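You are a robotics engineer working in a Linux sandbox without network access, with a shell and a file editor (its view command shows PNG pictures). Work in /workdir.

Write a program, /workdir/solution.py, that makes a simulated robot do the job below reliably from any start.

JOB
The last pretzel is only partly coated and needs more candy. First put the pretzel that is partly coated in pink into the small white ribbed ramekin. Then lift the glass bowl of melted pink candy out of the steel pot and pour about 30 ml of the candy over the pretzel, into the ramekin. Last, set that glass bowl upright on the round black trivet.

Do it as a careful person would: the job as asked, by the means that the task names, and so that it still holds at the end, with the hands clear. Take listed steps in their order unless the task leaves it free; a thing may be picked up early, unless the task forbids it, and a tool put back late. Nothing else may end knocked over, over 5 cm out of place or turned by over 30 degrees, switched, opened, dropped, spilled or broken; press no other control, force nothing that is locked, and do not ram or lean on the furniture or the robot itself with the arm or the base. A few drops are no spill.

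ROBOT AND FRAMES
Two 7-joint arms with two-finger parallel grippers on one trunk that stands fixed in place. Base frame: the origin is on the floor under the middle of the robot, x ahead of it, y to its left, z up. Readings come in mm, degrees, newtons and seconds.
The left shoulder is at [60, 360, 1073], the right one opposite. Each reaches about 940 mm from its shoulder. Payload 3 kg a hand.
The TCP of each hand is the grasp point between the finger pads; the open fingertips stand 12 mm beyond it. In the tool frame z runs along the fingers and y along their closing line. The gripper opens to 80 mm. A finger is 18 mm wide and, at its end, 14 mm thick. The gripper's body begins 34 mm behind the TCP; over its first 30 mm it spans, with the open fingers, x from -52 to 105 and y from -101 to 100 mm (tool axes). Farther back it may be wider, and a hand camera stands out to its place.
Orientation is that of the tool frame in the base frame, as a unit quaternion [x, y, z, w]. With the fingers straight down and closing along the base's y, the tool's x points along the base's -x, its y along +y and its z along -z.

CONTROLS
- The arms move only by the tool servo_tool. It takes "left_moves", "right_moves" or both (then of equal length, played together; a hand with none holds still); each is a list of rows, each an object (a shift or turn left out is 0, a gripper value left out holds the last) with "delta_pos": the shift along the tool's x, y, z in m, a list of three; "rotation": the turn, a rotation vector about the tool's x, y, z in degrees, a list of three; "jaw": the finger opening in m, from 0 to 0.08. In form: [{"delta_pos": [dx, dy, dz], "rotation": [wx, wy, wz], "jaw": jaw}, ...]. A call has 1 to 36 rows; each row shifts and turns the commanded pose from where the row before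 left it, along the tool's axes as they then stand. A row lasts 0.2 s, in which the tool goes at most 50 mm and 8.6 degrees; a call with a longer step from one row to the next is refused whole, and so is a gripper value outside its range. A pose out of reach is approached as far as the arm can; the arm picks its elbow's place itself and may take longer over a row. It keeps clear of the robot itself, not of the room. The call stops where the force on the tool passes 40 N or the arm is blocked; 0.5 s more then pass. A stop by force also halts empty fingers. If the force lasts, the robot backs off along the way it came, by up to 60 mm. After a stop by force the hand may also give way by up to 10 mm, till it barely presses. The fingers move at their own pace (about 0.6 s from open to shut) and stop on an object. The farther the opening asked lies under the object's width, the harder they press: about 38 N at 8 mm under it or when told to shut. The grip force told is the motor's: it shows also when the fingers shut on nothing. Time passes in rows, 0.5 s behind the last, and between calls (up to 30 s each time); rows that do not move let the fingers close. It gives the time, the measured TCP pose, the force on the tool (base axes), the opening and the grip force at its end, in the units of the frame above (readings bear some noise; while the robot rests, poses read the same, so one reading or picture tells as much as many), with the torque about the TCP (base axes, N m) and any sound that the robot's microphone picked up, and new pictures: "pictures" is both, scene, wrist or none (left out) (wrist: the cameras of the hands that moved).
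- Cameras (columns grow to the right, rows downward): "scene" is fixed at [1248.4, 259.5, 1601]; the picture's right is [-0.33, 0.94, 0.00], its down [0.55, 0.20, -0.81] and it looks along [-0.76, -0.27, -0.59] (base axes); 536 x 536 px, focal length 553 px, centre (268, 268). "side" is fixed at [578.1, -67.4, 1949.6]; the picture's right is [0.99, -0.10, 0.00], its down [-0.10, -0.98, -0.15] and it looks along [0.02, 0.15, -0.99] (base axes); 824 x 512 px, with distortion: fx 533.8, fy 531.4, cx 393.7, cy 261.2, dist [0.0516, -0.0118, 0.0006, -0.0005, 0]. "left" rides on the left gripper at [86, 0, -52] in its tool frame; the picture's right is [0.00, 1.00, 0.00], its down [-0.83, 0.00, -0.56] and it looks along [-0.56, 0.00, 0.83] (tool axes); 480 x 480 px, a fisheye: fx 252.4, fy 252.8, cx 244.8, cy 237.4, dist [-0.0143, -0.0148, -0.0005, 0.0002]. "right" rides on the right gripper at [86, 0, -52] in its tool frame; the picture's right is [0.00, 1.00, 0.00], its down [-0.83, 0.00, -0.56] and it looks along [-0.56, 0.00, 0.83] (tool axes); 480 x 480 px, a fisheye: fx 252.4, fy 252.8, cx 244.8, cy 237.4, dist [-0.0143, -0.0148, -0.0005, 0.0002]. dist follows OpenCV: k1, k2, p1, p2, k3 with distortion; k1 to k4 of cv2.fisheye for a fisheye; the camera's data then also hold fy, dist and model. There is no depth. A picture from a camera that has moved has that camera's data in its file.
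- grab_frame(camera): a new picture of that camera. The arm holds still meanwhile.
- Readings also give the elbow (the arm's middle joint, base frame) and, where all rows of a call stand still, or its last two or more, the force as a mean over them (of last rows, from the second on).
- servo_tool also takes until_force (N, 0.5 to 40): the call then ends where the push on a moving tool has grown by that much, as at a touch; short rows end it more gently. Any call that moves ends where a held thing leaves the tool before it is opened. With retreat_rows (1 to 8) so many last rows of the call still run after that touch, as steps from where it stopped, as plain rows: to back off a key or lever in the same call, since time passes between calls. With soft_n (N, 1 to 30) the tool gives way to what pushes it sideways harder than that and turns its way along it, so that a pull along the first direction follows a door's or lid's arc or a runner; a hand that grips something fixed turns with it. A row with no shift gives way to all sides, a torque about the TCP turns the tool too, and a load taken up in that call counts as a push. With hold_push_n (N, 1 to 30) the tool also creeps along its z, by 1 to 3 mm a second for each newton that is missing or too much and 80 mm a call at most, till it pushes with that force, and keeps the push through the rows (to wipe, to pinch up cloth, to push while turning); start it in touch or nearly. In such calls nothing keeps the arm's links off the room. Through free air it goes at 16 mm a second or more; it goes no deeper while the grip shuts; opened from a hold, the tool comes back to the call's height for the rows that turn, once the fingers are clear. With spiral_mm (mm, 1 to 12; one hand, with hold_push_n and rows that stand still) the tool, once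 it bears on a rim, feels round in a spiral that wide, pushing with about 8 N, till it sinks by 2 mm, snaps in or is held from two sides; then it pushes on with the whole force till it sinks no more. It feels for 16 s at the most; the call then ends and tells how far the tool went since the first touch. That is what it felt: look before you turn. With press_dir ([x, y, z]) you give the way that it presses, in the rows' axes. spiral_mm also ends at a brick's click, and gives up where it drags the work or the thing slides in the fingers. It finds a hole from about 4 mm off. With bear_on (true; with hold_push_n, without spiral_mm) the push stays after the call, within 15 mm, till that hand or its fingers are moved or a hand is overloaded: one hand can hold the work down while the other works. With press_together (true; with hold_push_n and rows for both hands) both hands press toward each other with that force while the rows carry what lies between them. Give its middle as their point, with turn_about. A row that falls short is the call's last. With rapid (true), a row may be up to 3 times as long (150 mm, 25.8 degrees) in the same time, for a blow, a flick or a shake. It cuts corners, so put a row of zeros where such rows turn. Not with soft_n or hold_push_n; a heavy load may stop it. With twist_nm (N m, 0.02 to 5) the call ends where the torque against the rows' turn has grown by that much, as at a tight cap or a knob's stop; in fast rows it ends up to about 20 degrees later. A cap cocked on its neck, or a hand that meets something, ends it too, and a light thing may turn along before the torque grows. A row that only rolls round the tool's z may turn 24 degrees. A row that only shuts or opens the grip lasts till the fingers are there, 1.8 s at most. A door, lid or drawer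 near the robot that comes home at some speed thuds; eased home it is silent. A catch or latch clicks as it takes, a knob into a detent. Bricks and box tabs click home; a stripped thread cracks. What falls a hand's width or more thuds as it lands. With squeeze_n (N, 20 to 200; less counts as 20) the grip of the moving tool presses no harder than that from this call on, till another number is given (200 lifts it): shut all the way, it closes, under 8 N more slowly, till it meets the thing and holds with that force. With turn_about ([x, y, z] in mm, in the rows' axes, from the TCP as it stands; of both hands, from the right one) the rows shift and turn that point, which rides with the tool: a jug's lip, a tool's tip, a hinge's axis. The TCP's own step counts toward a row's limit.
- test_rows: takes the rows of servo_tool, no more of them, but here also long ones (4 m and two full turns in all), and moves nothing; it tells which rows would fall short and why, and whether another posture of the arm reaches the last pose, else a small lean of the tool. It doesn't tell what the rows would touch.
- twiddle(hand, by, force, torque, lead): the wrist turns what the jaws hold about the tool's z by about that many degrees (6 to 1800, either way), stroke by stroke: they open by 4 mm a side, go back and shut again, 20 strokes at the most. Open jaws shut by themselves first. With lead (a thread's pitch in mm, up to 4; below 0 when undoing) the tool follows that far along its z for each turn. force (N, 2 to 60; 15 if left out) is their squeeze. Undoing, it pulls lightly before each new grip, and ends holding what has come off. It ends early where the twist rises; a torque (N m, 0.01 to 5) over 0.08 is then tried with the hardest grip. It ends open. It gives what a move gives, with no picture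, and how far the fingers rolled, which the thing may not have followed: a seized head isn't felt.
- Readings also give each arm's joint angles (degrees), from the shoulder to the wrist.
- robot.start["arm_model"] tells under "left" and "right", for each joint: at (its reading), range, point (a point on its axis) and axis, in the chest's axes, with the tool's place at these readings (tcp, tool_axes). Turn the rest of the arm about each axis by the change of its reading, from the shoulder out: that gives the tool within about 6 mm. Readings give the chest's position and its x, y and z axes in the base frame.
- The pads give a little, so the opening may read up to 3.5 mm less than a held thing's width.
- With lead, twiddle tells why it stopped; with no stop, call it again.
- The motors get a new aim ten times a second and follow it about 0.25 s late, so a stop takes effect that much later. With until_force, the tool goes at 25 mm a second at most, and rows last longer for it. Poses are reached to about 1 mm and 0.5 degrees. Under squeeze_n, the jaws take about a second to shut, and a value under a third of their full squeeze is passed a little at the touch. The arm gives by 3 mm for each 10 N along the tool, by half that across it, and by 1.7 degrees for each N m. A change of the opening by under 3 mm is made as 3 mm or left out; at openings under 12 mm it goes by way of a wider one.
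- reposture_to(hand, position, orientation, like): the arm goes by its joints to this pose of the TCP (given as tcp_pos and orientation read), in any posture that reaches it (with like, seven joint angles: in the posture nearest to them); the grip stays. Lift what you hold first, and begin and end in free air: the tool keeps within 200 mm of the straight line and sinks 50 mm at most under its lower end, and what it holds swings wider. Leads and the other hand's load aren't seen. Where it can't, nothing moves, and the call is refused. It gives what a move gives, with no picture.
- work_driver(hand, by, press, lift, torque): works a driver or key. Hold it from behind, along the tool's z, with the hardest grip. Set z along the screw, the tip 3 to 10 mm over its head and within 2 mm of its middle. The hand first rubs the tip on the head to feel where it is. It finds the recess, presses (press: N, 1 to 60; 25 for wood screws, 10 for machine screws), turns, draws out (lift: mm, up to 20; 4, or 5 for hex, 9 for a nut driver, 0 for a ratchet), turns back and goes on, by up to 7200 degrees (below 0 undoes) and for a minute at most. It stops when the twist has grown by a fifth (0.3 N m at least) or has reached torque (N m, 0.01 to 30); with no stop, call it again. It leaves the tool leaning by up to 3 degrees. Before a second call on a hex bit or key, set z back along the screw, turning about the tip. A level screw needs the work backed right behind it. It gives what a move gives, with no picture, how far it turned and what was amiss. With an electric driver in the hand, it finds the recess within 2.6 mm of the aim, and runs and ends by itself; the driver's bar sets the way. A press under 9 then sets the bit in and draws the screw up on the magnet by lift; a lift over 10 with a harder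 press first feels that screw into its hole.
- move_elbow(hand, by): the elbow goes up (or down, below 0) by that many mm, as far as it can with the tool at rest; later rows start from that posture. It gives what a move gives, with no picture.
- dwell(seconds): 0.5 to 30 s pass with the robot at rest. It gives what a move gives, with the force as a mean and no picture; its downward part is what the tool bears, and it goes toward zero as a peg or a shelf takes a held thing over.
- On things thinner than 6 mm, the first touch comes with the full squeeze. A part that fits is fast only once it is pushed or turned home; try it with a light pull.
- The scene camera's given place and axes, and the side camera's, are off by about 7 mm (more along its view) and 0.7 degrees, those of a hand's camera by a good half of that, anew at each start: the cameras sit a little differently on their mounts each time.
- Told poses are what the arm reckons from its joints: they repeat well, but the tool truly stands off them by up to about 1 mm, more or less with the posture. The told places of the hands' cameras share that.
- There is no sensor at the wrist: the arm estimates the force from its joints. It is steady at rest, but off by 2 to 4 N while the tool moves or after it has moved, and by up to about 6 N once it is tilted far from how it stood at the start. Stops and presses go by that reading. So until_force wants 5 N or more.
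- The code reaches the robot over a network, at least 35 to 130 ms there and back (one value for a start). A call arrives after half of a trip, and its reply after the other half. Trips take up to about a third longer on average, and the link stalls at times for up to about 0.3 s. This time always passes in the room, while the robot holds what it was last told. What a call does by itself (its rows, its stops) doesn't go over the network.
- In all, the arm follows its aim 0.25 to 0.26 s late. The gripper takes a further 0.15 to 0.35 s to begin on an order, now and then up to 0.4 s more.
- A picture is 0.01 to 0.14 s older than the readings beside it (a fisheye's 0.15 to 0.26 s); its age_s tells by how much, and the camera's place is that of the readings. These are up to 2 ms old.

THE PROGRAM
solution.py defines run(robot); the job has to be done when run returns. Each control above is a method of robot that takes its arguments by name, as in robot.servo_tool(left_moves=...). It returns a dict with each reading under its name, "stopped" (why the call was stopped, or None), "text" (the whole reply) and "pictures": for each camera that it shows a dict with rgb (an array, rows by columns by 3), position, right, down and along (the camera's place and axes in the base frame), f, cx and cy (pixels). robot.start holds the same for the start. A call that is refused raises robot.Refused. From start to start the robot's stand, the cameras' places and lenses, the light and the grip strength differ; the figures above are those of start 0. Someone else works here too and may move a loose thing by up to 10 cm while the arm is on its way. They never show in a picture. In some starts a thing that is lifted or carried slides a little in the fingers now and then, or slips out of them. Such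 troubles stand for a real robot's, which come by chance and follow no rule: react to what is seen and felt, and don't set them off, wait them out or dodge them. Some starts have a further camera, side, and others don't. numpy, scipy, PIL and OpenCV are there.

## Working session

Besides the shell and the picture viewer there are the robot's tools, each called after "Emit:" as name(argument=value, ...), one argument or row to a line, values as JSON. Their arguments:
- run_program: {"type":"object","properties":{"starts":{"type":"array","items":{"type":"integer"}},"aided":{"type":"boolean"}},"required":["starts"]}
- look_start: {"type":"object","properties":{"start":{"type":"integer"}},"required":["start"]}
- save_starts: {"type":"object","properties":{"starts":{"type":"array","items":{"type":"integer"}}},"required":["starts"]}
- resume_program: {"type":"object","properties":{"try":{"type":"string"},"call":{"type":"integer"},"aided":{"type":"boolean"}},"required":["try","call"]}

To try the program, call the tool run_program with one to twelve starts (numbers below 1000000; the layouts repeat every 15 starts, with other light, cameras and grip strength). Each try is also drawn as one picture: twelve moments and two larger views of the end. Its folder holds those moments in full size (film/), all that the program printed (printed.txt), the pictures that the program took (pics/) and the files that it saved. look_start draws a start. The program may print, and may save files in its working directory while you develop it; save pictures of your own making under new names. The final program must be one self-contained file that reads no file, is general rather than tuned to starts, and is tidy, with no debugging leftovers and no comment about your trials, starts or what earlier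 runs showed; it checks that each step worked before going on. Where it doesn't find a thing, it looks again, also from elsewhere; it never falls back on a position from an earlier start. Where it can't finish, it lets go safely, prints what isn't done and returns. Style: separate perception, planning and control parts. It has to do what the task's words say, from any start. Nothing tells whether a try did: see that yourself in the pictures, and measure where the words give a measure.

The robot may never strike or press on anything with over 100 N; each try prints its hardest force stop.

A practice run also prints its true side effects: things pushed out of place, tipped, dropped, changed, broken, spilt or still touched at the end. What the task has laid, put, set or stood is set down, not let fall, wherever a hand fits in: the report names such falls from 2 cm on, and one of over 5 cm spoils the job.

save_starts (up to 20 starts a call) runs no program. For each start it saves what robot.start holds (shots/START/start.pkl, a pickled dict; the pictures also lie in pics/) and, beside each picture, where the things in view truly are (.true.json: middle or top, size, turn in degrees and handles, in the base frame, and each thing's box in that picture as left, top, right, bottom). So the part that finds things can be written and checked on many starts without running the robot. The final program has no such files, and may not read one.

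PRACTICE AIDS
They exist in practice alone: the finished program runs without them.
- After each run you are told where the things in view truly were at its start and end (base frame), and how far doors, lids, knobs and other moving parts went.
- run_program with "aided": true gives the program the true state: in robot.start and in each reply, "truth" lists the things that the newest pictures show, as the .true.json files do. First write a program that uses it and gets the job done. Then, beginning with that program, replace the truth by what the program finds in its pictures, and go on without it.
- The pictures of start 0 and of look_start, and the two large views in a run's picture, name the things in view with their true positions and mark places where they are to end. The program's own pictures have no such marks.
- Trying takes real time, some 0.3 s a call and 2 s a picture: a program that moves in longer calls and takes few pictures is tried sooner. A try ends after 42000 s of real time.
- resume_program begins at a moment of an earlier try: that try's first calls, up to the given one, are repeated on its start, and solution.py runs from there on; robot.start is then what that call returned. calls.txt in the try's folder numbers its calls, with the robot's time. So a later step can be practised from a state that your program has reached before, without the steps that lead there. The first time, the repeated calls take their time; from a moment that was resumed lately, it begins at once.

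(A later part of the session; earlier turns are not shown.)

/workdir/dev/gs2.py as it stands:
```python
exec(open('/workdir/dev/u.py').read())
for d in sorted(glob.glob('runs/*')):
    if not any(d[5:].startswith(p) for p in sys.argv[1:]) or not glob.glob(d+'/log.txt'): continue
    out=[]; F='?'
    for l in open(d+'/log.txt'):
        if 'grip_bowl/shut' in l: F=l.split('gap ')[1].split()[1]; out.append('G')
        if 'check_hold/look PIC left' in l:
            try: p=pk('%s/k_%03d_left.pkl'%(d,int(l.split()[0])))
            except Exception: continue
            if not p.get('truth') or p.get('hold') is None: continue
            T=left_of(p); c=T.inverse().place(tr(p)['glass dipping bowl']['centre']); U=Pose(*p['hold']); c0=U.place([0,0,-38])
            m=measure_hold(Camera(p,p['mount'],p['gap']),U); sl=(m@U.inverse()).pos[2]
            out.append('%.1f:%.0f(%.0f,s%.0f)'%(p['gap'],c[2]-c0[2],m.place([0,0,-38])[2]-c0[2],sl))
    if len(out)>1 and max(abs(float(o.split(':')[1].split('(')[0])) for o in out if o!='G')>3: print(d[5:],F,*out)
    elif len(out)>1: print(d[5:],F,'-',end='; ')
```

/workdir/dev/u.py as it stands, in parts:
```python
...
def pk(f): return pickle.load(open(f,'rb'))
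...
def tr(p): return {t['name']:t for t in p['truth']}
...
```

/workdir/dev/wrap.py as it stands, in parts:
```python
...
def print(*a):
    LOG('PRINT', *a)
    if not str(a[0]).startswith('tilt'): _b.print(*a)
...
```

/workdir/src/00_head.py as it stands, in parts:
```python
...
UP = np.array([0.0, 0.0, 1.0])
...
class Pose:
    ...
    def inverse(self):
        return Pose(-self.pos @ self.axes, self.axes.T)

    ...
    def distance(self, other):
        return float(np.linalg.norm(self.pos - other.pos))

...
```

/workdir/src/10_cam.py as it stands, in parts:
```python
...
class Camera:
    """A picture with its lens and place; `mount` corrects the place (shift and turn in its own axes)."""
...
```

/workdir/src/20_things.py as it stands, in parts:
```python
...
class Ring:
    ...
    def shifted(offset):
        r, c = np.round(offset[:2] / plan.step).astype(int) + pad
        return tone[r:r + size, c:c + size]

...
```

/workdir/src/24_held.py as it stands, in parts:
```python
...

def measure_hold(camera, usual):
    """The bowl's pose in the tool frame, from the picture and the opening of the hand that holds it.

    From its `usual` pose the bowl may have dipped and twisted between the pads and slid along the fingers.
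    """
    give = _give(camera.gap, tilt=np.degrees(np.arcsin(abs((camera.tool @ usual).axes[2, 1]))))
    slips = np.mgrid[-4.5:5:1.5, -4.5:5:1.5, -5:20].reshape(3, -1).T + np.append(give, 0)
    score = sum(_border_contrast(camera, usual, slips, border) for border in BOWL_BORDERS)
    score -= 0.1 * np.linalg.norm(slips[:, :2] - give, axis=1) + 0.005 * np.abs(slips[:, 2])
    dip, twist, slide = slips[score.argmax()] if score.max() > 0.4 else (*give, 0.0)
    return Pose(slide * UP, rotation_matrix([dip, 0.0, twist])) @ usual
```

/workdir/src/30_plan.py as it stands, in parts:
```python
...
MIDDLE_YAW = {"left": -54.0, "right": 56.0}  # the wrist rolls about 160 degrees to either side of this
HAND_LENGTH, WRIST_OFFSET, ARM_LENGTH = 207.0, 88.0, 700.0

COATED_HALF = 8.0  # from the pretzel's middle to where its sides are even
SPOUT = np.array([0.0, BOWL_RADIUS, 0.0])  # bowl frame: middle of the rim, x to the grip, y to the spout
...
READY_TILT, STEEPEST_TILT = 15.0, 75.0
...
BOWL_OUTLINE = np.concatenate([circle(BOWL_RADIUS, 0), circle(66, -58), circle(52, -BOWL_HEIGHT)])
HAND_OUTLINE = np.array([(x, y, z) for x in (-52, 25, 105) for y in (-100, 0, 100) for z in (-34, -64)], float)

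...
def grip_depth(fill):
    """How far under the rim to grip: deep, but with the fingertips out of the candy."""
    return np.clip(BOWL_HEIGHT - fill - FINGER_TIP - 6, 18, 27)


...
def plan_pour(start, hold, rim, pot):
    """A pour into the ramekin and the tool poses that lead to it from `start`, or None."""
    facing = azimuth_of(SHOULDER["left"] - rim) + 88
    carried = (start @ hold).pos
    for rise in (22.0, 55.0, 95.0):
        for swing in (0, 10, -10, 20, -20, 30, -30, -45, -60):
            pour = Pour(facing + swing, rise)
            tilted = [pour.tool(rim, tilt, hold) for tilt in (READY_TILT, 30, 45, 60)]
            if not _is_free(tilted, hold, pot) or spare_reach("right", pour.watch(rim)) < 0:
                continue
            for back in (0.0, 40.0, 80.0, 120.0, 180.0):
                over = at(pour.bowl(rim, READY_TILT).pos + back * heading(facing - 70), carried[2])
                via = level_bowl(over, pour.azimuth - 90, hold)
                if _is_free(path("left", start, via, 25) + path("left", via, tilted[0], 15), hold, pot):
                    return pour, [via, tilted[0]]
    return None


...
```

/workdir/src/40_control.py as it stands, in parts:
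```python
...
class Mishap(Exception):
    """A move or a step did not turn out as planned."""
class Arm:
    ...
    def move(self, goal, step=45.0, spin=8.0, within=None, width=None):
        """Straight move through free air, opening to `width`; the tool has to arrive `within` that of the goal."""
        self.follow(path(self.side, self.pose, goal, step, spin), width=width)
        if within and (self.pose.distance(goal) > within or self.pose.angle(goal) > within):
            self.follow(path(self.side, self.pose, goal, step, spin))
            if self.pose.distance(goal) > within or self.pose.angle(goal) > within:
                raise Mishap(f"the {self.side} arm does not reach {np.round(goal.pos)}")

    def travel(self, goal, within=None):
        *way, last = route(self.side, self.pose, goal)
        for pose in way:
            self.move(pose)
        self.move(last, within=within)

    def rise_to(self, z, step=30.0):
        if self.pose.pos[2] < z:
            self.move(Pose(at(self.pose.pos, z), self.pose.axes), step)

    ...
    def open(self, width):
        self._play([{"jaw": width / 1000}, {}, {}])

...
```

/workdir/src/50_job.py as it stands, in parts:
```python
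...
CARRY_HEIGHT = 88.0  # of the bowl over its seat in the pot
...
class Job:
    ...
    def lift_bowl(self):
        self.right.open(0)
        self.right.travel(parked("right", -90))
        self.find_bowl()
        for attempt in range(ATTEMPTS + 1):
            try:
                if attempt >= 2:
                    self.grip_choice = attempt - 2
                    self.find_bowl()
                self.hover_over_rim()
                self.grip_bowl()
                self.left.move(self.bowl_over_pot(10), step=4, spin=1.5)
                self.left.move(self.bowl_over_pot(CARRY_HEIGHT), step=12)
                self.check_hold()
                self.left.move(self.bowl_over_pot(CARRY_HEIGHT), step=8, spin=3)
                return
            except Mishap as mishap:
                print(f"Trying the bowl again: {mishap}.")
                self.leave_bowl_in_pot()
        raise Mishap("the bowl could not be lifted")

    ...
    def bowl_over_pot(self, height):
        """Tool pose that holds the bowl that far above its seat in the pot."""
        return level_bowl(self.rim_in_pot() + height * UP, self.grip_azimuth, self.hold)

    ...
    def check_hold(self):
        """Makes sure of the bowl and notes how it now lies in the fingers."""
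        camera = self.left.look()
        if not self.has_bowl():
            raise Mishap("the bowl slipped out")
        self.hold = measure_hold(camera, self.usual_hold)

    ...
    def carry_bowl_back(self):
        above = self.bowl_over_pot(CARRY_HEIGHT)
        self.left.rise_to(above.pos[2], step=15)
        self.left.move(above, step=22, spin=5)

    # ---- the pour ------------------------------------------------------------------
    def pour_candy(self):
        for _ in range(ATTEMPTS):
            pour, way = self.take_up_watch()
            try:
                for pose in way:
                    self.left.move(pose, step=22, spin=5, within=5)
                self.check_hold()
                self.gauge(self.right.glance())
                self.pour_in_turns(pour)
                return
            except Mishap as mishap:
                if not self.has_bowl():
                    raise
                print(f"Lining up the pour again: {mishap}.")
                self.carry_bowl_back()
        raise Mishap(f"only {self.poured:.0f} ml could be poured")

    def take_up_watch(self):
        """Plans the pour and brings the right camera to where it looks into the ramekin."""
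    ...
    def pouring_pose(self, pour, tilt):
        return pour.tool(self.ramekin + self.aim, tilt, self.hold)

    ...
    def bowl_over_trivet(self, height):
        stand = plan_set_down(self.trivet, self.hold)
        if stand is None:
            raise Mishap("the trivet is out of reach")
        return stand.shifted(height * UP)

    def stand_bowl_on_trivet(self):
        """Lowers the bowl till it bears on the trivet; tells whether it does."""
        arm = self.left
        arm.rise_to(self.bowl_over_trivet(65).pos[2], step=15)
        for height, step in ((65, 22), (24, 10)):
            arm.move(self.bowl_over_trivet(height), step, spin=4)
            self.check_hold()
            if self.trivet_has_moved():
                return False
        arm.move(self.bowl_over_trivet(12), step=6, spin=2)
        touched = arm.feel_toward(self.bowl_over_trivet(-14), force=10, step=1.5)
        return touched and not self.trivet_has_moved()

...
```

```bash
cd /workdir && python3 - <<'E'
def sub(f,a,b):
    s=open(f).read(); assert s.count(a)==1,(f,a,s.count(a)); open(f,'w').write(s.replace(a,b))
f='src/24_held.py'
sub(f,'''def measure_hold(camera, usual):
    """The bowl's pose in the tool frame, from the picture and the opening of the hand that holds it.

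    From its `usual` pose the bowl may have dipped and twisted between the pads and slid along the fingers.
    """''','''def slide_of(hold, usual):
    """How far the bowl has slid along the fingers."""
    return (hold @ usual.inverse()).pos[2]


def measure_hold(camera, usual, last):
    """The bowl's pose in the tool frame, from the picture and the opening of the hand that holds it.

    From its `usual` pose the bowl may have dipped and twisted between the pads and slid along the fingers.
    """
    slid = max(slide_of(last, usual), 0.0)''')
sub(f,'-5:20]','-5:28]')
sub(f,'0.005 * np.abs(slips[:, 2])','0.005 * np.abs(slips[:, 2] - slid)')
sub(f,'(*give, 0.0)','(*give, slid)')
f='src/30_plan.py'
sub(f,'FINGER_TIP - 6, 18, 27)','FINGER_TIP - 4, 18, PALM)')
sub(f,'HAND_LENGTH, WRIST_OFFSET, ARM_LENGTH = 207.0, 88.0, 700.0\n','HAND_LENGTH, WRIST_OFFSET, ARM_LENGTH = 207.0, 88.0, 700.0\nPALM = 34.0  # how far behind the TCP the gripper\'s body begins\n')
sub(f,'for z in (-34, -64)], float)','for z in (-PALM, -PALM - 30)])')
sub(f,'"""A pour into the ramekin and the tool poses that lead to it from `start`, or None."""','"""A pour into the ramekin and a tool pose by way of which the bowl gets there from `start`, or None."""')
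sub(f,'return pour, [via, tilted[0]]','return pour, via')
f='src/40_control.py'
sub(f,'''    def travel(self''','''    def carry(self, goal, within=None):
        """A calm move for a heavy load, slowest where it rises or sinks."""
        steepness = abs(goal.pos[2] - self.pose.pos[2]) / max(self.pose.distance(goal), 1.0)
        self.move(goal, step=9 - 5 * steepness, spin=2, within=within)

    def travel(self''')
f='src/50_job.py'
sub(f,'''                self.left.move(self.bowl_over_pot(10), step=4, spin=1.5)
                self.left.move(self.bowl_over_pot(CARRY_HEIGHT), step=12)
                self.check_hold()
                self.left.move(self.bowl_over_pot(CARRY_HEIGHT), step=8, spin=3)
''','''                for height in (10, CARRY_HEIGHT):
                    self.left.carry(self.bowl_over_pot(height))
                self.check_hold()
                if attempt == 0 and slide_of(self.hold, self.usual_hold) > 9:
                    raise Mishap("the bowl slid in the fingers")
                self.left.carry(self.bowl_over_pot(CARRY_HEIGHT))
''')
sub(f,'measure_hold(camera, self.usual_hold)','measure_hold(camera, self.usual_hold, self.hold)')
sub(f,'''        self.left.rise_to(above.pos[2], step=15)
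        self.left.move(above, step=22, spin=5)
''','''        self.left.rise_to(above.pos[2], step=4)
        self.left.carry(above)
''')
sub(f,'''            pour, way = self.take_up_watch()
            try:
                for pose in way:
                    self.left.move(pose, step=22, spin=5, within=5)
                self.check_hold()
''','''            pour, via = self.take_up_watch()
            try:
                self.left.carry(via, within=5)
                for height, within in ((30, None), (0, 5)):
                    self.check_hold()
                    self.left.carry(self.pouring_pose(pour, READY_TILT).shifted(height * UP), within)
                self.check_hold()
''')
sub(f,'''        arm.rise_to(self.bowl_over_trivet(65).pos[2], step=15)
        for height, step in ((65, 22), (24, 10)):
            arm.move(self.bowl_over_trivet(height), step, spin=4)
''','''        arm.rise_to(self.bowl_over_trivet(65).pos[2], step=4)
        for height in (65, 24):
            arm.carry(self.bowl_over_trivet(height))
''')
sub(f,'arm.move(self.bowl_over_trivet(12), step=6, spin=2)','arm.carry(self.bowl_over_trivet(12))')
sub('dev/gs2.py',"m=measure_hold(Camera(p,p['mount'],p['gap']),U)","m=measure_hold(Camera(p,p['mount'],p['gap']),U,Pose(*p['held']))")
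E
dev/build.sh "pass"
```

```text
1435 solution.py
```

Emit:
run_program(
  starts=[201,40,30,33,207,45],
  aided=true,
)

```text
start 201: the program ran to its end; ended at 291 s after 227 calls; force stops 0; side effects: none; picture: runs/052_start201/film.png
truly, at the start (base frame, mm): pink dipped pretzel middle [660.0, -209.0, 937.0], turned -90.0 degrees; ramekin middle [750.0, -60.0, 938.0], turned -90.0 degrees; glass dipping bowl middle [690.0, 277.0, 1038.0], turned -90.0 degrees; trivet middle [660.0, -210.0, 924.0], turned -90.0 degrees; steamer insert middle [699.0, 280.0, 1025.0], turned -80.0 degrees; steel pot middle [699.0, 279.0, 988.0], turned -80.0 degrees; small glass bowl middle [668.0, 105.0, 934.0], turned -90.0 degrees; ribbed spoon middle [681.0, 20.0, 923.0], turned -6.0 degrees; parchment sheet middle [741.0, 26.0, 918.0], its own corners [[589.0, 300.0, 915.0], [596.0, -272.0, 926.0], [887.0, -187.0, 955.0], [894.0, 300.0, 915.0]], 99% lying open; kitchen towel middle [739.0, 395.0, 917.0], its own corners [[573.0, 566.0, 917.0], [619.0, 198.0, 917.0], [903.0, 224.0, 917.0], [865.0, 588.0, 917.0]], 100% lying open; kitchen scale middle [685.0, -565.0, 924.0], turned -90.0 degrees
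truly, at the end (base frame, mm): pink dipped pretzel middle [750.0, -68.0, 928.0], turned -88.0 degrees; ramekin middle [750.0, -60.0, 938.0], turned -90.0 degrees; glass dipping bowl middle [661.0, -215.0, 970.0], turned -22.0 degrees; trivet middle [660.0, -210.0, 924.0], turned -90.0 degrees; steamer insert middle [699.0, 280.0, 1025.0], turned -80.0 degrees; steel pot middle [698.0, 279.0, 988.0], turned -80.0 degrees; kitchen towel middle [739.0, 395.0, 917.0], its own corners [[573.0, 566.0, 917.0], [619.0, 198.0, 917.0], [903.0, 224.0, 917.0], [865.0, 588.0, 917.0]], 100% lying open; kitchen scale tare button middle [599.0, -620.0, 934.0], slid to -0.0 (shut 0.0, open 2.0); kitchen scale middle [685.0, -565.0, 924.0], turned -90.0 degrees; small glass bowl middle [668.0, 105.0, 934.0], turned -90.0 degrees
truly, parts that move: parchment box lid turns from 0 (shut) to 150 (open) degrees: -0 at the start, -0 to -0 on the way, -0 at the end; dial turns from 0 (shut) to 355 (open) degrees: 0 at the start, 0 to 0 on the way, 0 at the end; kitchen scale tare button slides from 0 (shut) to 2 (open) mm: -0 at the start, -0 to -0 on the way, -0 at the end
Done, with about 31 ml of candy poured.

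start 40: the program ran to its end; ended at 313 s after 311 calls; force stops 0; side effects: none; picture: runs/052_start40/film.png
truly, at the start (base frame, mm): pink dipped pretzel middle [560.0, -209.0, 937.0], turned -90.0 degrees; ramekin middle [650.0, -60.0, 938.0], turned -90.0 degrees; glass dipping bowl middle [590.0, 277.0, 1038.0], turned -90.0 degrees; trivet middle [560.0, -210.0, 924.0], turned -90.0 degrees; steamer insert middle [599.0, 280.0, 1025.0], turned -79.0 degrees; steel pot middle [598.0, 280.0, 988.0], turned -80.0 degrees; small glass bowl middle [568.0, 105.0, 934.0], turned -90.0 degrees; ribbed spoon middle [581.0, 20.0, 923.0], turned -6.0 degrees; parchment sheet middle [641.0, 26.0, 917.0], its own corners [[489.0, 300.0, 915.0], [496.0, -271.0, 926.0], [790.0, -190.0, 949.0], [794.0, 300.0, 915.0]], 99% lying open; parchment box lid middle [783.0, -237.0, 956.0], turned to -0.0 degrees (shut 0.0, open 150.0); kitchen towel middle [639.0, 395.0, 917.0], its own corners [[473.0, 566.0, 917.0], [519.0, 198.0, 917.0], [803.0, 224.0, 917.0], [765.0, 588.0, 917.0]], 100% lying open; parchment paper box middle [783.0, -237.0, 935.0], turned -143.0 degrees; spoon rest middle [870.0, 0.0, 929.0], turned 0.0 degrees; plain pretzel middle [874.0, 357.0, 945.0], turned -155.0 degrees; candy-coated spoon middle [868.0, -8.0, 934.0], turned 1.0 degrees; dial middle [820.0, -430.0, 963.0], turned to 0.0 degrees (shut 0.0, open 355.0)
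truly, at the end (base frame, mm): pink dipped pretzel middle [649.0, -65.0, 927.0], turned -92.0 degrees; ramekin middle [650.0, -59.0, 938.0], turned -91.0 degrees; glass dipping bowl middle [558.0, -214.0, 970.0], turned -32.0 degrees; trivet middle [560.0, -210.0, 924.0], turned -90.0 degrees; steamer insert middle [599.0, 280.0, 1025.0], turned -79.0 degrees; steel pot middle [598.0, 279.0, 988.0], turned -80.0 degrees; kitchen towel middle [639.0, 395.0, 917.0], its own corners [[473.0, 566.0, 917.0], [519.0, 198.0, 917.0], [803.0, 224.0, 917.0], [765.0, 588.0, 917.0]], 100% lying open; kitchen scale middle [585.0, -565.0, 924.0], turned -90.0 degrees; kitchen scale tare button middle [499.0, -620.0, 934.0], slid to -0.0 (shut 0.0, open 2.0); small glass bowl middle [568.0, 105.0, 934.0], turned -90.0 degrees; parchment box lid middle [783.0, -237.0, 956.0], turned to -0.0 degrees (shut 0.0, open 150.0); dial middle [820.0, -430.0, 963.0], turned to 0.0 degrees (shut 0.0, open 355.0); parchment paper box middle [783.0, -237.0, 935.0], turned -143.0 degrees; kitchen timer middle [820.0, -430.0, 932.0], turned -105.0 degrees; lid middle [800.0, -575.0, 974.0], turned -87.0 degrees; ribbed spoon middle [581.0, 20.0, 923.0], turned -6.0 degrees
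truly, parts that move: parchment box lid turns from 0 (shut) to 150 (open) degrees: -0 at the start, -0 to -0 on the way, -0 at the end; dial turns from 0 (shut) to 355 (open) degrees: 0 at the start, 0 to 0 on the way, 0 at the end; fourth island drawer slides from 0 (shut) to 420 (open) mm: 0 at the start, 0 to 0 on the way, 0 at the end; third island drawer slides from 0 (shut) to 420 (open) mm: 0 at the start, 0 to 0 on the way, 0 at the end; kitchen scale tare button slides from 0 (shut) to 2 (open) mm: -0 at the start, -0 to -0 on the way, -0 at the end
Done, with about 31 ml of candy poured.

start 30: the program ran to its end; ended at 323 s after 279 calls; force stops 0; side effects: none; picture: runs/052_start30/film.png
truly, at the start (base frame, mm): pink dipped pretzel middle [660.0, -209.0, 937.0], turned -90.0 degrees; ramekin middle [750.0, -60.0, 938.0], turned -90.0 degrees; glass dipping bowl middle [690.0, 277.0, 1038.0], turned -90.0 degrees; trivet middle [660.0, -210.0, 924.0], turned -90.0 degrees; steamer insert middle [699.0, 280.0, 1025.0], turned -79.0 degrees; steel pot middle [698.0, 280.0, 988.0], turned -80.0 degrees; small glass bowl middle [668.0, 105.0, 934.0], turned -90.0 degrees; ribbed spoon middle [681.0, 20.0, 923.0], turned -6.0 degrees; parchment sheet middle [741.0, 26.0, 917.0], its own corners [[589.0, 300.0, 915.0], [596.0, -271.0, 926.0], [889.0, -190.0, 950.0], [894.0, 300.0, 915.0]], 99% lying open
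truly, at the end (base frame, mm): pink dipped pretzel middle [751.0, -66.0, 928.0], turned -89.0 degrees; ramekin middle [750.0, -60.0, 938.0], turned -90.0 degrees; glass dipping bowl middle [662.0, -216.0, 970.0], turned -23.0 degrees; trivet middle [660.0, -210.0, 924.0], turned -90.0 degrees; steamer insert middle [699.0, 280.0, 1025.0], turned -79.0 degrees; steel pot middle [698.0, 279.0, 988.0], turned -80.0 degrees; kitchen towel middle [739.0, 395.0, 917.0], its own corners [[573.0, 566.0, 917.0], [619.0, 198.0, 917.0], [903.0, 224.0, 917.0], [865.0, 588.0, 917.0]], 100% lying open; kitchen scale tare button middle [599.0, -620.0, 934.0], slid to -0.0 (shut 0.0, open 2.0); kitchen scale middle [685.0, -565.0, 924.0], turned -90.0 degrees; small glass bowl middle [668.0, 105.0, 934.0], turned -90.0 degrees
truly, parts that move: parchment box lid turns from 0 (shut) to 150 (open) degrees: -0 at the start, -0 to -0 on the way, -0 at the end; dial turns from 0 (shut) to 355 (open) degrees: 0 at the start, 0 to 0 on the way, 0 at the end; fourth island drawer slides from 0 (shut) to 420 (open) mm: 0 at the start, 0 to 0 on the way, 0 at the end; third island drawer slides from 0 (shut) to 420 (open) mm: 0 at the start, 0 to 0 on the way, 0 at the end; kitchen scale tare button slides from 0 (shut) to 2 (open) mm: -0 at the start, -0 to -0 on the way, -0 at the end
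Done, with about 31 ml of candy poured.

start 33: the program ran to its end; ended at 289 s after 231 calls; force stops 0; side effects: none; picture: runs/052_start33/film.png
truly, at the start (base frame, mm): pink dipped pretzel middle [660.0, -209.0, 937.0], turned -90.0 degrees; ramekin middle [750.0, -60.0, 938.0], turned -90.0 degrees; glass dipping bowl middle [690.0, 277.0, 1038.0], turned -90.0 degrees; trivet middle [660.0, -210.0, 924.0], turned -90.0 degrees; steamer insert middle [699.0, 280.0, 1025.0], turned -80.0 degrees; steel pot middle [699.0, 279.0, 988.0], turned -80.0 degrees; small glass bowl middle [668.0, 105.0, 934.0], turned -90.0 degrees; ribbed spoon middle [681.0, 20.0, 923.0], turned -6.0 degrees; parchment sheet middle [741.0, 26.0, 917.0], its own corners [[589.0, 300.0, 915.0], [596.0, -272.0, 926.0], [890.0, -191.0, 947.0], [894.0, 300.0, 915.0]], 99% lying open; kitchen towel middle [739.0, 395.0, 917.0], its own corners [[573.0, 566.0, 917.0], [619.0, 198.0, 917.0], [903.0, 224.0, 917.0], [865.0, 588.0, 917.0]], 100% lying open
truly, at the end (base frame, mm): pink dipped pretzel middle [749.0, -64.0, 928.0], turned -95.0 degrees; ramekin middle [750.0, -60.0, 938.0], turned -90.0 degrees; glass dipping bowl middle [661.0, -214.0, 970.0], turned -24.0 degrees; trivet middle [660.0, -210.0, 924.0], turned -90.0 degrees; steamer insert middle [699.0, 280.0, 1025.0], turned -80.0 degrees; steel pot middle [698.0, 279.0, 988.0], turned -80.0 degrees; kitchen towel middle [739.0, 395.0, 917.0], its own corners [[573.0, 566.0, 917.0], [619.0, 198.0, 917.0], [903.0, 224.0, 917.0], [865.0, 588.0, 917.0]], 100% lying open; kitchen scale tare button middle [599.0, -620.0, 934.0], slid to -0.0 (shut 0.0, open 2.0); kitchen scale middle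 [685.0, -565.0, 924.0], turned -90.0 degrees; small glass bowl middle [668.0, 105.0, 934.0], turned -90.0 degrees
truly, parts that move: parchment box lid turns from 0 (shut) to 150 (open) degrees: -0 at the start, -0 to -0 on the way, -0 at the end; dial turns from 0 (shut) to 355 (open) degrees: 0 at the start, 0 to 0 on the way, 0 at the end; kitchen scale tare button slides from 0 (shut) to 2 (open) mm: -0 at the start, -0 to -0 on the way, -0 at the end
Done, with about 30 ml of candy poured.

start 207: the program ran to its end; ended at 343 s after 354 calls; force stops 0; side effects: pot was pushed out of place; steamer was pushed out of place; picture: runs/052_start207/film.png
truly, at the start (base frame, mm): pink dipped pretzel middle [610.0, -209.0, 937.0], turned -90.0 degrees; ramekin middle [700.0, -60.0, 938.0], turned -90.0 degrees; glass dipping bowl middle [640.0, 277.0, 1038.0], turned -90.0 degrees; trivet middle [610.0, -210.0, 924.0], turned -90.0 degrees; steamer insert middle [649.0, 280.0, 1025.0], turned -79.0 degrees; steel pot middle [648.0, 280.0, 988.0], turned -80.0 degrees; small glass bowl middle [618.0, 105.0, 934.0], turned -90.0 degrees; ribbed spoon middle [631.0, 20.0, 923.0], turned -6.0 degrees
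truly, at the end (base frame, mm): pink dipped pretzel middle [699.0, -65.0, 928.0], turned -89.0 degrees; ramekin middle [700.0, -60.0, 938.0], turned -90.0 degrees; glass dipping bowl middle [605.0, -207.0, 970.0], turned -24.0 degrees; trivet middle [610.0, -210.0, 924.0], turned -90.0 degrees; steamer insert middle [664.0, 385.0, 1025.0], turned 132.0 degrees; steel pot middle [665.0, 385.0, 988.0], turned 132.0 degrees; kitchen towel middle [689.0, 395.0, 917.0], its own corners [[523.0, 566.0, 917.0], [569.0, 198.0, 917.0], [853.0, 224.0, 917.0], [815.0, 588.0, 917.0]], 100% lying open; kitchen scale middle [635.0, -565.0, 924.0], turned -90.0 degrees; kitchen scale tare button middle [549.0, -620.0, 934.0], slid to -0.0 (shut 0.0, open 2.0); small glass bowl middle [618.0, 105.0, 934.0], turned -90.0 degrees; parchment box lid middle [833.0, -237.0, 956.0], turned to -0.0 degrees (shut 0.0, open 150.0)
truly, parts that move: parchment box lid turns from 0 (shut) to 150 (open) degrees: -0 at the start, -0 to -0 on the way, -0 at the end; dial turns from 0 (shut) to 355 (open) degrees: 0 at the start, 0 to 0 on the way, 0 at the end; fourth island drawer slides from 0 (shut) to 420 (open) mm: 0 at the start, 0 to 0 on the way, 0 at the end; third island drawer slides from 0 (shut) to 420 (open) mm: 0 at the start, 0 to 0 on the way, 0 at the end; kitchen scale tare button slides from 0 (shut) to 2 (open) mm: -0 at the start, -0 to -0 on the way, -0 at the end
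Done, with about 30 ml of candy poured.

start 45: the program ran to its end; ended at 281 s after 234 calls; force stops 0; side effects: none; picture: runs/052_start45/film.png
truly, at the start (base frame, mm): pink dipped pretzel middle [660.0, -209.0, 937.0], turned -90.0 degrees; ramekin middle [750.0, -60.0, 938.0], turned -90.0 degrees; glass dipping bowl middle [690.0, 277.0, 1038.0], turned -90.0 degrees; trivet middle [660.0, -210.0, 924.0], turned -90.0 degrees; steamer insert middle [699.0, 280.0, 1025.0], turned -79.0 degrees; small glass bowl middle [668.0, 105.0, 934.0], turned -90.0 degrees; steel pot middle [698.0, 280.0, 988.0], turned -80.0 degrees; ribbed spoon middle [681.0, 20.0, 923.0], turned -6.0 degrees
truly, at the end (base frame, mm): pink dipped pretzel middle [749.0, -67.0, 928.0], turned -89.0 degrees; ramekin middle [749.0, -59.0, 938.0], turned -90.0 degrees; glass dipping bowl middle [662.0, -214.0, 970.0], turned -22.0 degrees; trivet middle [660.0, -210.0, 924.0], turned -90.0 degrees; steamer insert middle [699.0, 280.0, 1025.0], turned -79.0 degrees; steel pot middle [698.0, 279.0, 988.0], turned -79.0 degrees; kitchen towel middle [739.0, 395.0, 917.0], its own corners [[573.0, 566.0, 917.0], [619.0, 198.0, 917.0], [903.0, 224.0, 917.0], [865.0, 588.0, 917.0]], 100% lying open; kitchen scale tare button middle [599.0, -620.0, 934.0], slid to -0.0 (shut 0.0, open 2.0); kitchen scale middle [685.0, -565.0, 924.0], turned -90.0 degrees; small glass bowl middle [668.0, 105.0, 934.0], turned -90.0 degrees
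truly, parts that move: parchment box lid turns from 0 (shut) to 150 (open) degrees: -0 at the start, -0 to -0 on the way, -0 at the end; dial turns from 0 (shut) to 355 (open) degrees: 0 at the start, 0 to 0 on the way, 0 at the end; kitchen scale tare button slides from 0 (shut) to 2 (open) mm: -0 at the start, -0 to -0 on the way, -0 at the end
Done, with about 30 ml of candy poured.
```

```bash
cd /workdir && cp final_v2.py solution.py; timeout 500 python3 dev/gs2.py 052; echo; python3 - <<'E'
exec(open('/workdir/dev/u.py').read())
last=None
for f in sorted(glob.glob('runs/052_start207/k_*.pkl')):
    p=pk(f); t=tr(p).get('steel pot')
    if t:
        k=(t['centre'],t['yaw'],t['tilt'])
        if last is None or np.abs(np.subtract(k[0],last[0])).max()>1 or abs(k[1]-last[1])>1: print(prev if last else '', '->', f[-15:],p['t'],p['who'],k)
        last=k; prev=f[-15:]
E
sed -n '/hover_over/,$p' runs/052_start207/log.txt | grep -v "POUR\|let_candy_run" | cut -c1-175 | head -34
```

```text
052_start201 23.2 G 6.6:5(5,s-0) 8.2:18(17,s5) 8.2:18(21,s9) 8.2:18(20,s9) 8.2:8(13,s12) 8.2:8(12,s11) 7.9:16(17,s10) 7.9:17(15,s6) 7.9:16(16,s5)
052_start207 41.2 G 11.3:41(18,s-0) 11.3:41(45,s27) 11.3:42(42,s27) 11.5:46(44,s27) 11.5:46(32,s27) 11.5:45(30,s27) 11.5:45(30,s27) 11.5:45(31,s27) 11.5:45(45,s27) 11.8:52(46,s27) 11.8:52(46,s27)
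052_start30 20.8 G 8.3:10(6,s-4) 9.3:12(20,s8) 9.3:13(31,s21) 9.6:13(30,s19) 9.3:4(8,s5) 8.6:1(6,s4) 9.0:11(28,s18) 9.0:12(10,s-4) 9.0:12(10,s-4)
052_start33 26.2 G 5.8:1(-1,s-3) 6.5:9(7,s2) 6.5:10(10,s4) 6.5:9(8,s4) 7.2:5(7,s6) 7.2:5(6,s5) 6.1:10(9,s7) 6.1:10(8,s6) 6.1:9(7,s4)
052_start40 19.9 G 9.4:15(20,s8) 10.9:19(25,s8) 10.9:19(36,s22) 10.9:20(35,s20) 10.9:12(15,s12) 9.0:6(9,s7) 9.9:22(23,s10) 10.7:27(28,s10) 10.7:28(28,s10)
052_start45 39.4 -; 
 -> k_002_right.pkl 2.8 ['survey', 'look'] ([648.0, 280.0, 988.0], -80.0, 0)
k_065_right.pkl -> /k_068_left.pkl 150.1 ['check_hold', 'look'] ([649.0, 286.0, 988.0], -84.0, 0)
/k_068_left.pkl -> /k_070_left.pkl 154.5 ['check_hold', 'look'] ([649.0, 288.0, 988.0], -86.0, 0)
/k_070_left.pkl -> /k_072_left.pkl 158.3 ['check_hold', 'look'] ([650.0, 290.0, 988.0], -87.0, 0)
k_073_right.pkl -> /k_075_left.pkl 164.5 ['check_hold', 'look'] ([652.0, 291.0, 988.0], -90.0, 0)
52 hover_over_rim/move l 8 t110.8 [663.5, 340.7, 1126.8] yaw -200.0 [0.1, 0.1] F [0.5, 0.1, -1.1] gap 31.9 0.2 spare 122 
53 hover_over_rim/look l 2 t111.8 [663.5, 340.7, 1126.9] yaw -200.0 [0.1, 0.1] F [0.6, -0.1, -1.2] gap 31.9 0.0 spare 122 
53 hover_over_rim/look PIC left pink  [699.0, -65.0, 928.0] y-89.0 t0 ramek [700.0, -60.0, 938.0] y-90.0 t0 glass [640.0, 277.0, 1038.0] y-90.0 t0 trive [610.0, -210.0, 924.0]
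54 grip_bowl/move l 4 t113.2 [665.3, 341.6, 1097.6] yaw -200.1 [-0.3, -0.2] F [0.3, -0.1, -1.4] gap 31.9 0.1 spare 133 
55 grip_bowl/feel_toward l 9 t115.6 [665.0, 342.6, 1063.1] yaw -200.1 [0.2, 0.0] F [0.6, 0.2, -1.0] gap 31.9 0.0 spare 146 
56 grip_bowl/move l 2 t117.0 [663.8, 338.8, 1064.2] yaw -199.6 [0.1, 0.0] F [0.4, 0.0, -1.2] gap 13.0 0.0 spare 147 
57 grip_bowl/feel_toward l 10 t119.6 [663.9, 339.0, 1043.3] yaw -200.0 [0.1, 0.0] F [-0.6, -0.1, -0.3] gap 13.0 0.2 spare 154 
58 grip_bowl/shut l 1 t120.6 [663.7, 339.0, 1043.8] yaw -200.2 [1.3, 0.1] F [0.0, 0.2, 1.4] gap 6.3 41.2 spare 153 
59 carry/move l 5 t122.2 [664.2, 338.5, 1050.5] yaw -200.2 [4.4, -0.1] F [0.5, 0.8, -8.0] gap 5.5 41.2 spare 145 
60 carry/move l 23 t127.3 [664.7, 340.2, 1133.9] yaw -200.0 [7.6, 0.0] F [-0.2, 1.1, -8.7] gap 11.3 40.8 spare 109 
61 check_hold/look l 2 t128.3 [664.7, 340.2, 1133.8] yaw -200.0 [7.6, 0.0] F [0.1, 1.0, -8.4] gap 11.3 40.7 spare 109 
61 check_hold/look PIC left pink  [699.0, -65.0, 928.0] y-89.0 t0 ramek [700.0, -60.0, 938.0] y-90.0 t0 glass [644.0, 284.0, 1087.0] y-88.0 t15 trive [610.0, -210.0, 924.0] y-
62 carry/move l 10 t131.0 [663.0, 339.3, 1132.8] yaw -200.3 [22.9, 0.2] F [1.0, 0.4, -8.4] gap 11.3 40.8 spare 95 
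63 travel/move r 11 t134.5 [739.0, -154.0, 1052.9] yaw -67.2 [-0.2, 56.2] F [1.1, 1.6, 1.4] gap 0.0 32.2 spare 28 
64 take_up_watch/move r 4 t135.8 [739.8, -153.7, 1003.2] yaw -67.2 [-0.2, 56.2] F [-0.1, 2.1, 3.2] gap 0.0 32.1 spare 33 
65 take_up_watch/look r 2 t136.8 [740.0, -153.7, 1003.1] yaw -67.2 [-0.0, 56.8] F [-0.1, 2.8, 3.0] gap 0.0 31.6 spare 33 
65 take_up_watch/look PIC right pink  [699.0, -65.0, 928.0] y-89.0 t0 ramek [700.0, -60.0, 938.0] y-90.0 t0 glass [639.0, 274.0, 1103.0] y-89.0 t0 trive [610.0, -210.0, 924.0]
66 carry/move l 36 t144.8 [647.6, 125.6, 1133.1] yaw -131.1 [22.8, -0.3] F [1.3, -0.7, -9.0] gap 11.3 41.0 spare 176 
67 carry/move l 19 t149.1 [640.0, 16.4, 1133.4] yaw -95.1 [22.3, -0.1] F [0.9, -0.1, -8.5] gap 11.3 41.0 spare 133 
68 check_hold/look l 2 t150.1 [640.0, 16.5, 1133.4] yaw -95.1 [22.3, -0.1] F [0.9, 0.0, -8.5] gap 11.3 41.0 spare 133 
68 check_hold/look PIC left pink  [699.0, -65.0, 928.0] y-89.0 t0 ramek [700.0, -60.0, 938.0] y-90.0 t0 glass [709.0, 11.0, 1103.0] y16.0 t1 trive [610.0, -210.0, 924.0] y-90.
69 carry/move l 14 t153.5 [629.0, 15.7, 1090.1] yaw -101.3 [21.4, 15.9] F [0.1, 0.4, -8.7] gap 11.3 40.7 spare 137 
70 check_hold/look l 2 t154.5 [629.1, 15.0, 1089.7] yaw -101.3 [21.4, 15.9] F [0.0, 0.6, -8.9] gap 11.3 40.4 spare 136 
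70 check_hold/look PIC left pink  [699.0, -65.0, 928.0] y-89.0 t0 ramek [700.0, -60.0, 938.0] y-90.0 t0 glass [699.0, 14.0, 1060.0] y13.0 t16 trive [610.0, -210.0, 924.0] y-90
71 carry/move l 11 t157.4 [628.6, 14.7, 1060.5] yaw -88.5 [22.5, 13.4] F [-0.7, -1.2, -8.6] gap 11.5 40.8 spare 134 
72 check_hold/look l 2 t158.3 [628.6, 14.7, 1060.6] yaw -88.5 [22.5, 13.4] F [-0.7, -1.1, -8.6] gap 11.5 41.3 spare 134 
72 check_hold/look PIC left pink  [699.0, -65.0, 928.0] y-89.0 t0 ramek [700.0, -60.0, 938.0] y-90.0 t0 glass [697.0, 27.0, 1027.0] y25.0 t12 trive [610.0, -210.0, 924.0] y-90
73 pour_candy/glance PIC right pink  [699.0, -65.0, 928.0] y-89.0 t0 ramek [700.0, -60.0, 938.0] y-90.0 t0 glass [697.0, 27.0, 1027.0] y25.0 t12 trive [610.0, -210.0, 924.0] y
74 pour_in_turns/tilt_bowl l 21 t163.4 [628.1, 2.7, 1066.1] yaw -94.7 [23.6, 39.4] F [-0.6, -0.9, -8.4] gap 11.5 40.8 spare 93 
75 check_hold/look l 2 t164.5 [628.2, 2.7, 1066.1] yaw -94.7 [23.7, 39.2] F [-0.7, -1.0, -8.3] gap 11.5 41.5 spare 93 
75 check_hold/look PIC left pink  [699.0, -65.0, 928.0] y-89.0 t0 ramek [700.0, -60.0, 938.0] y-90.0 t0 glass [699.0, 25.0, 1043.0] y20.0 t37 trive [610.0, -210.0, 924.0] y-90
76 tilt_bowl/move l 11 t167.3 [632.1, 0.6, 1067.6] yaw -80.9 [22.1, 36.7] F [0.2, -1.3, -8.4] gap 11.5 40.9 spare 51 
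294 pour_in_turns/tilt_bowl l 5 t268.1 [626.1, -7.0, 1066.9] yaw -81.2 [22.7, 41.2] F [0.3, -1.8, -7.1] gap 11.5 40.9 spare 43 
295 check_hold/look l 2 t269.1 [626.3, -7.2, 1067.1] yaw -81.2 [22.7, 41.2] F [0.1, -2.0, -7.1] gap 11.5 40.9 spare 42 
```

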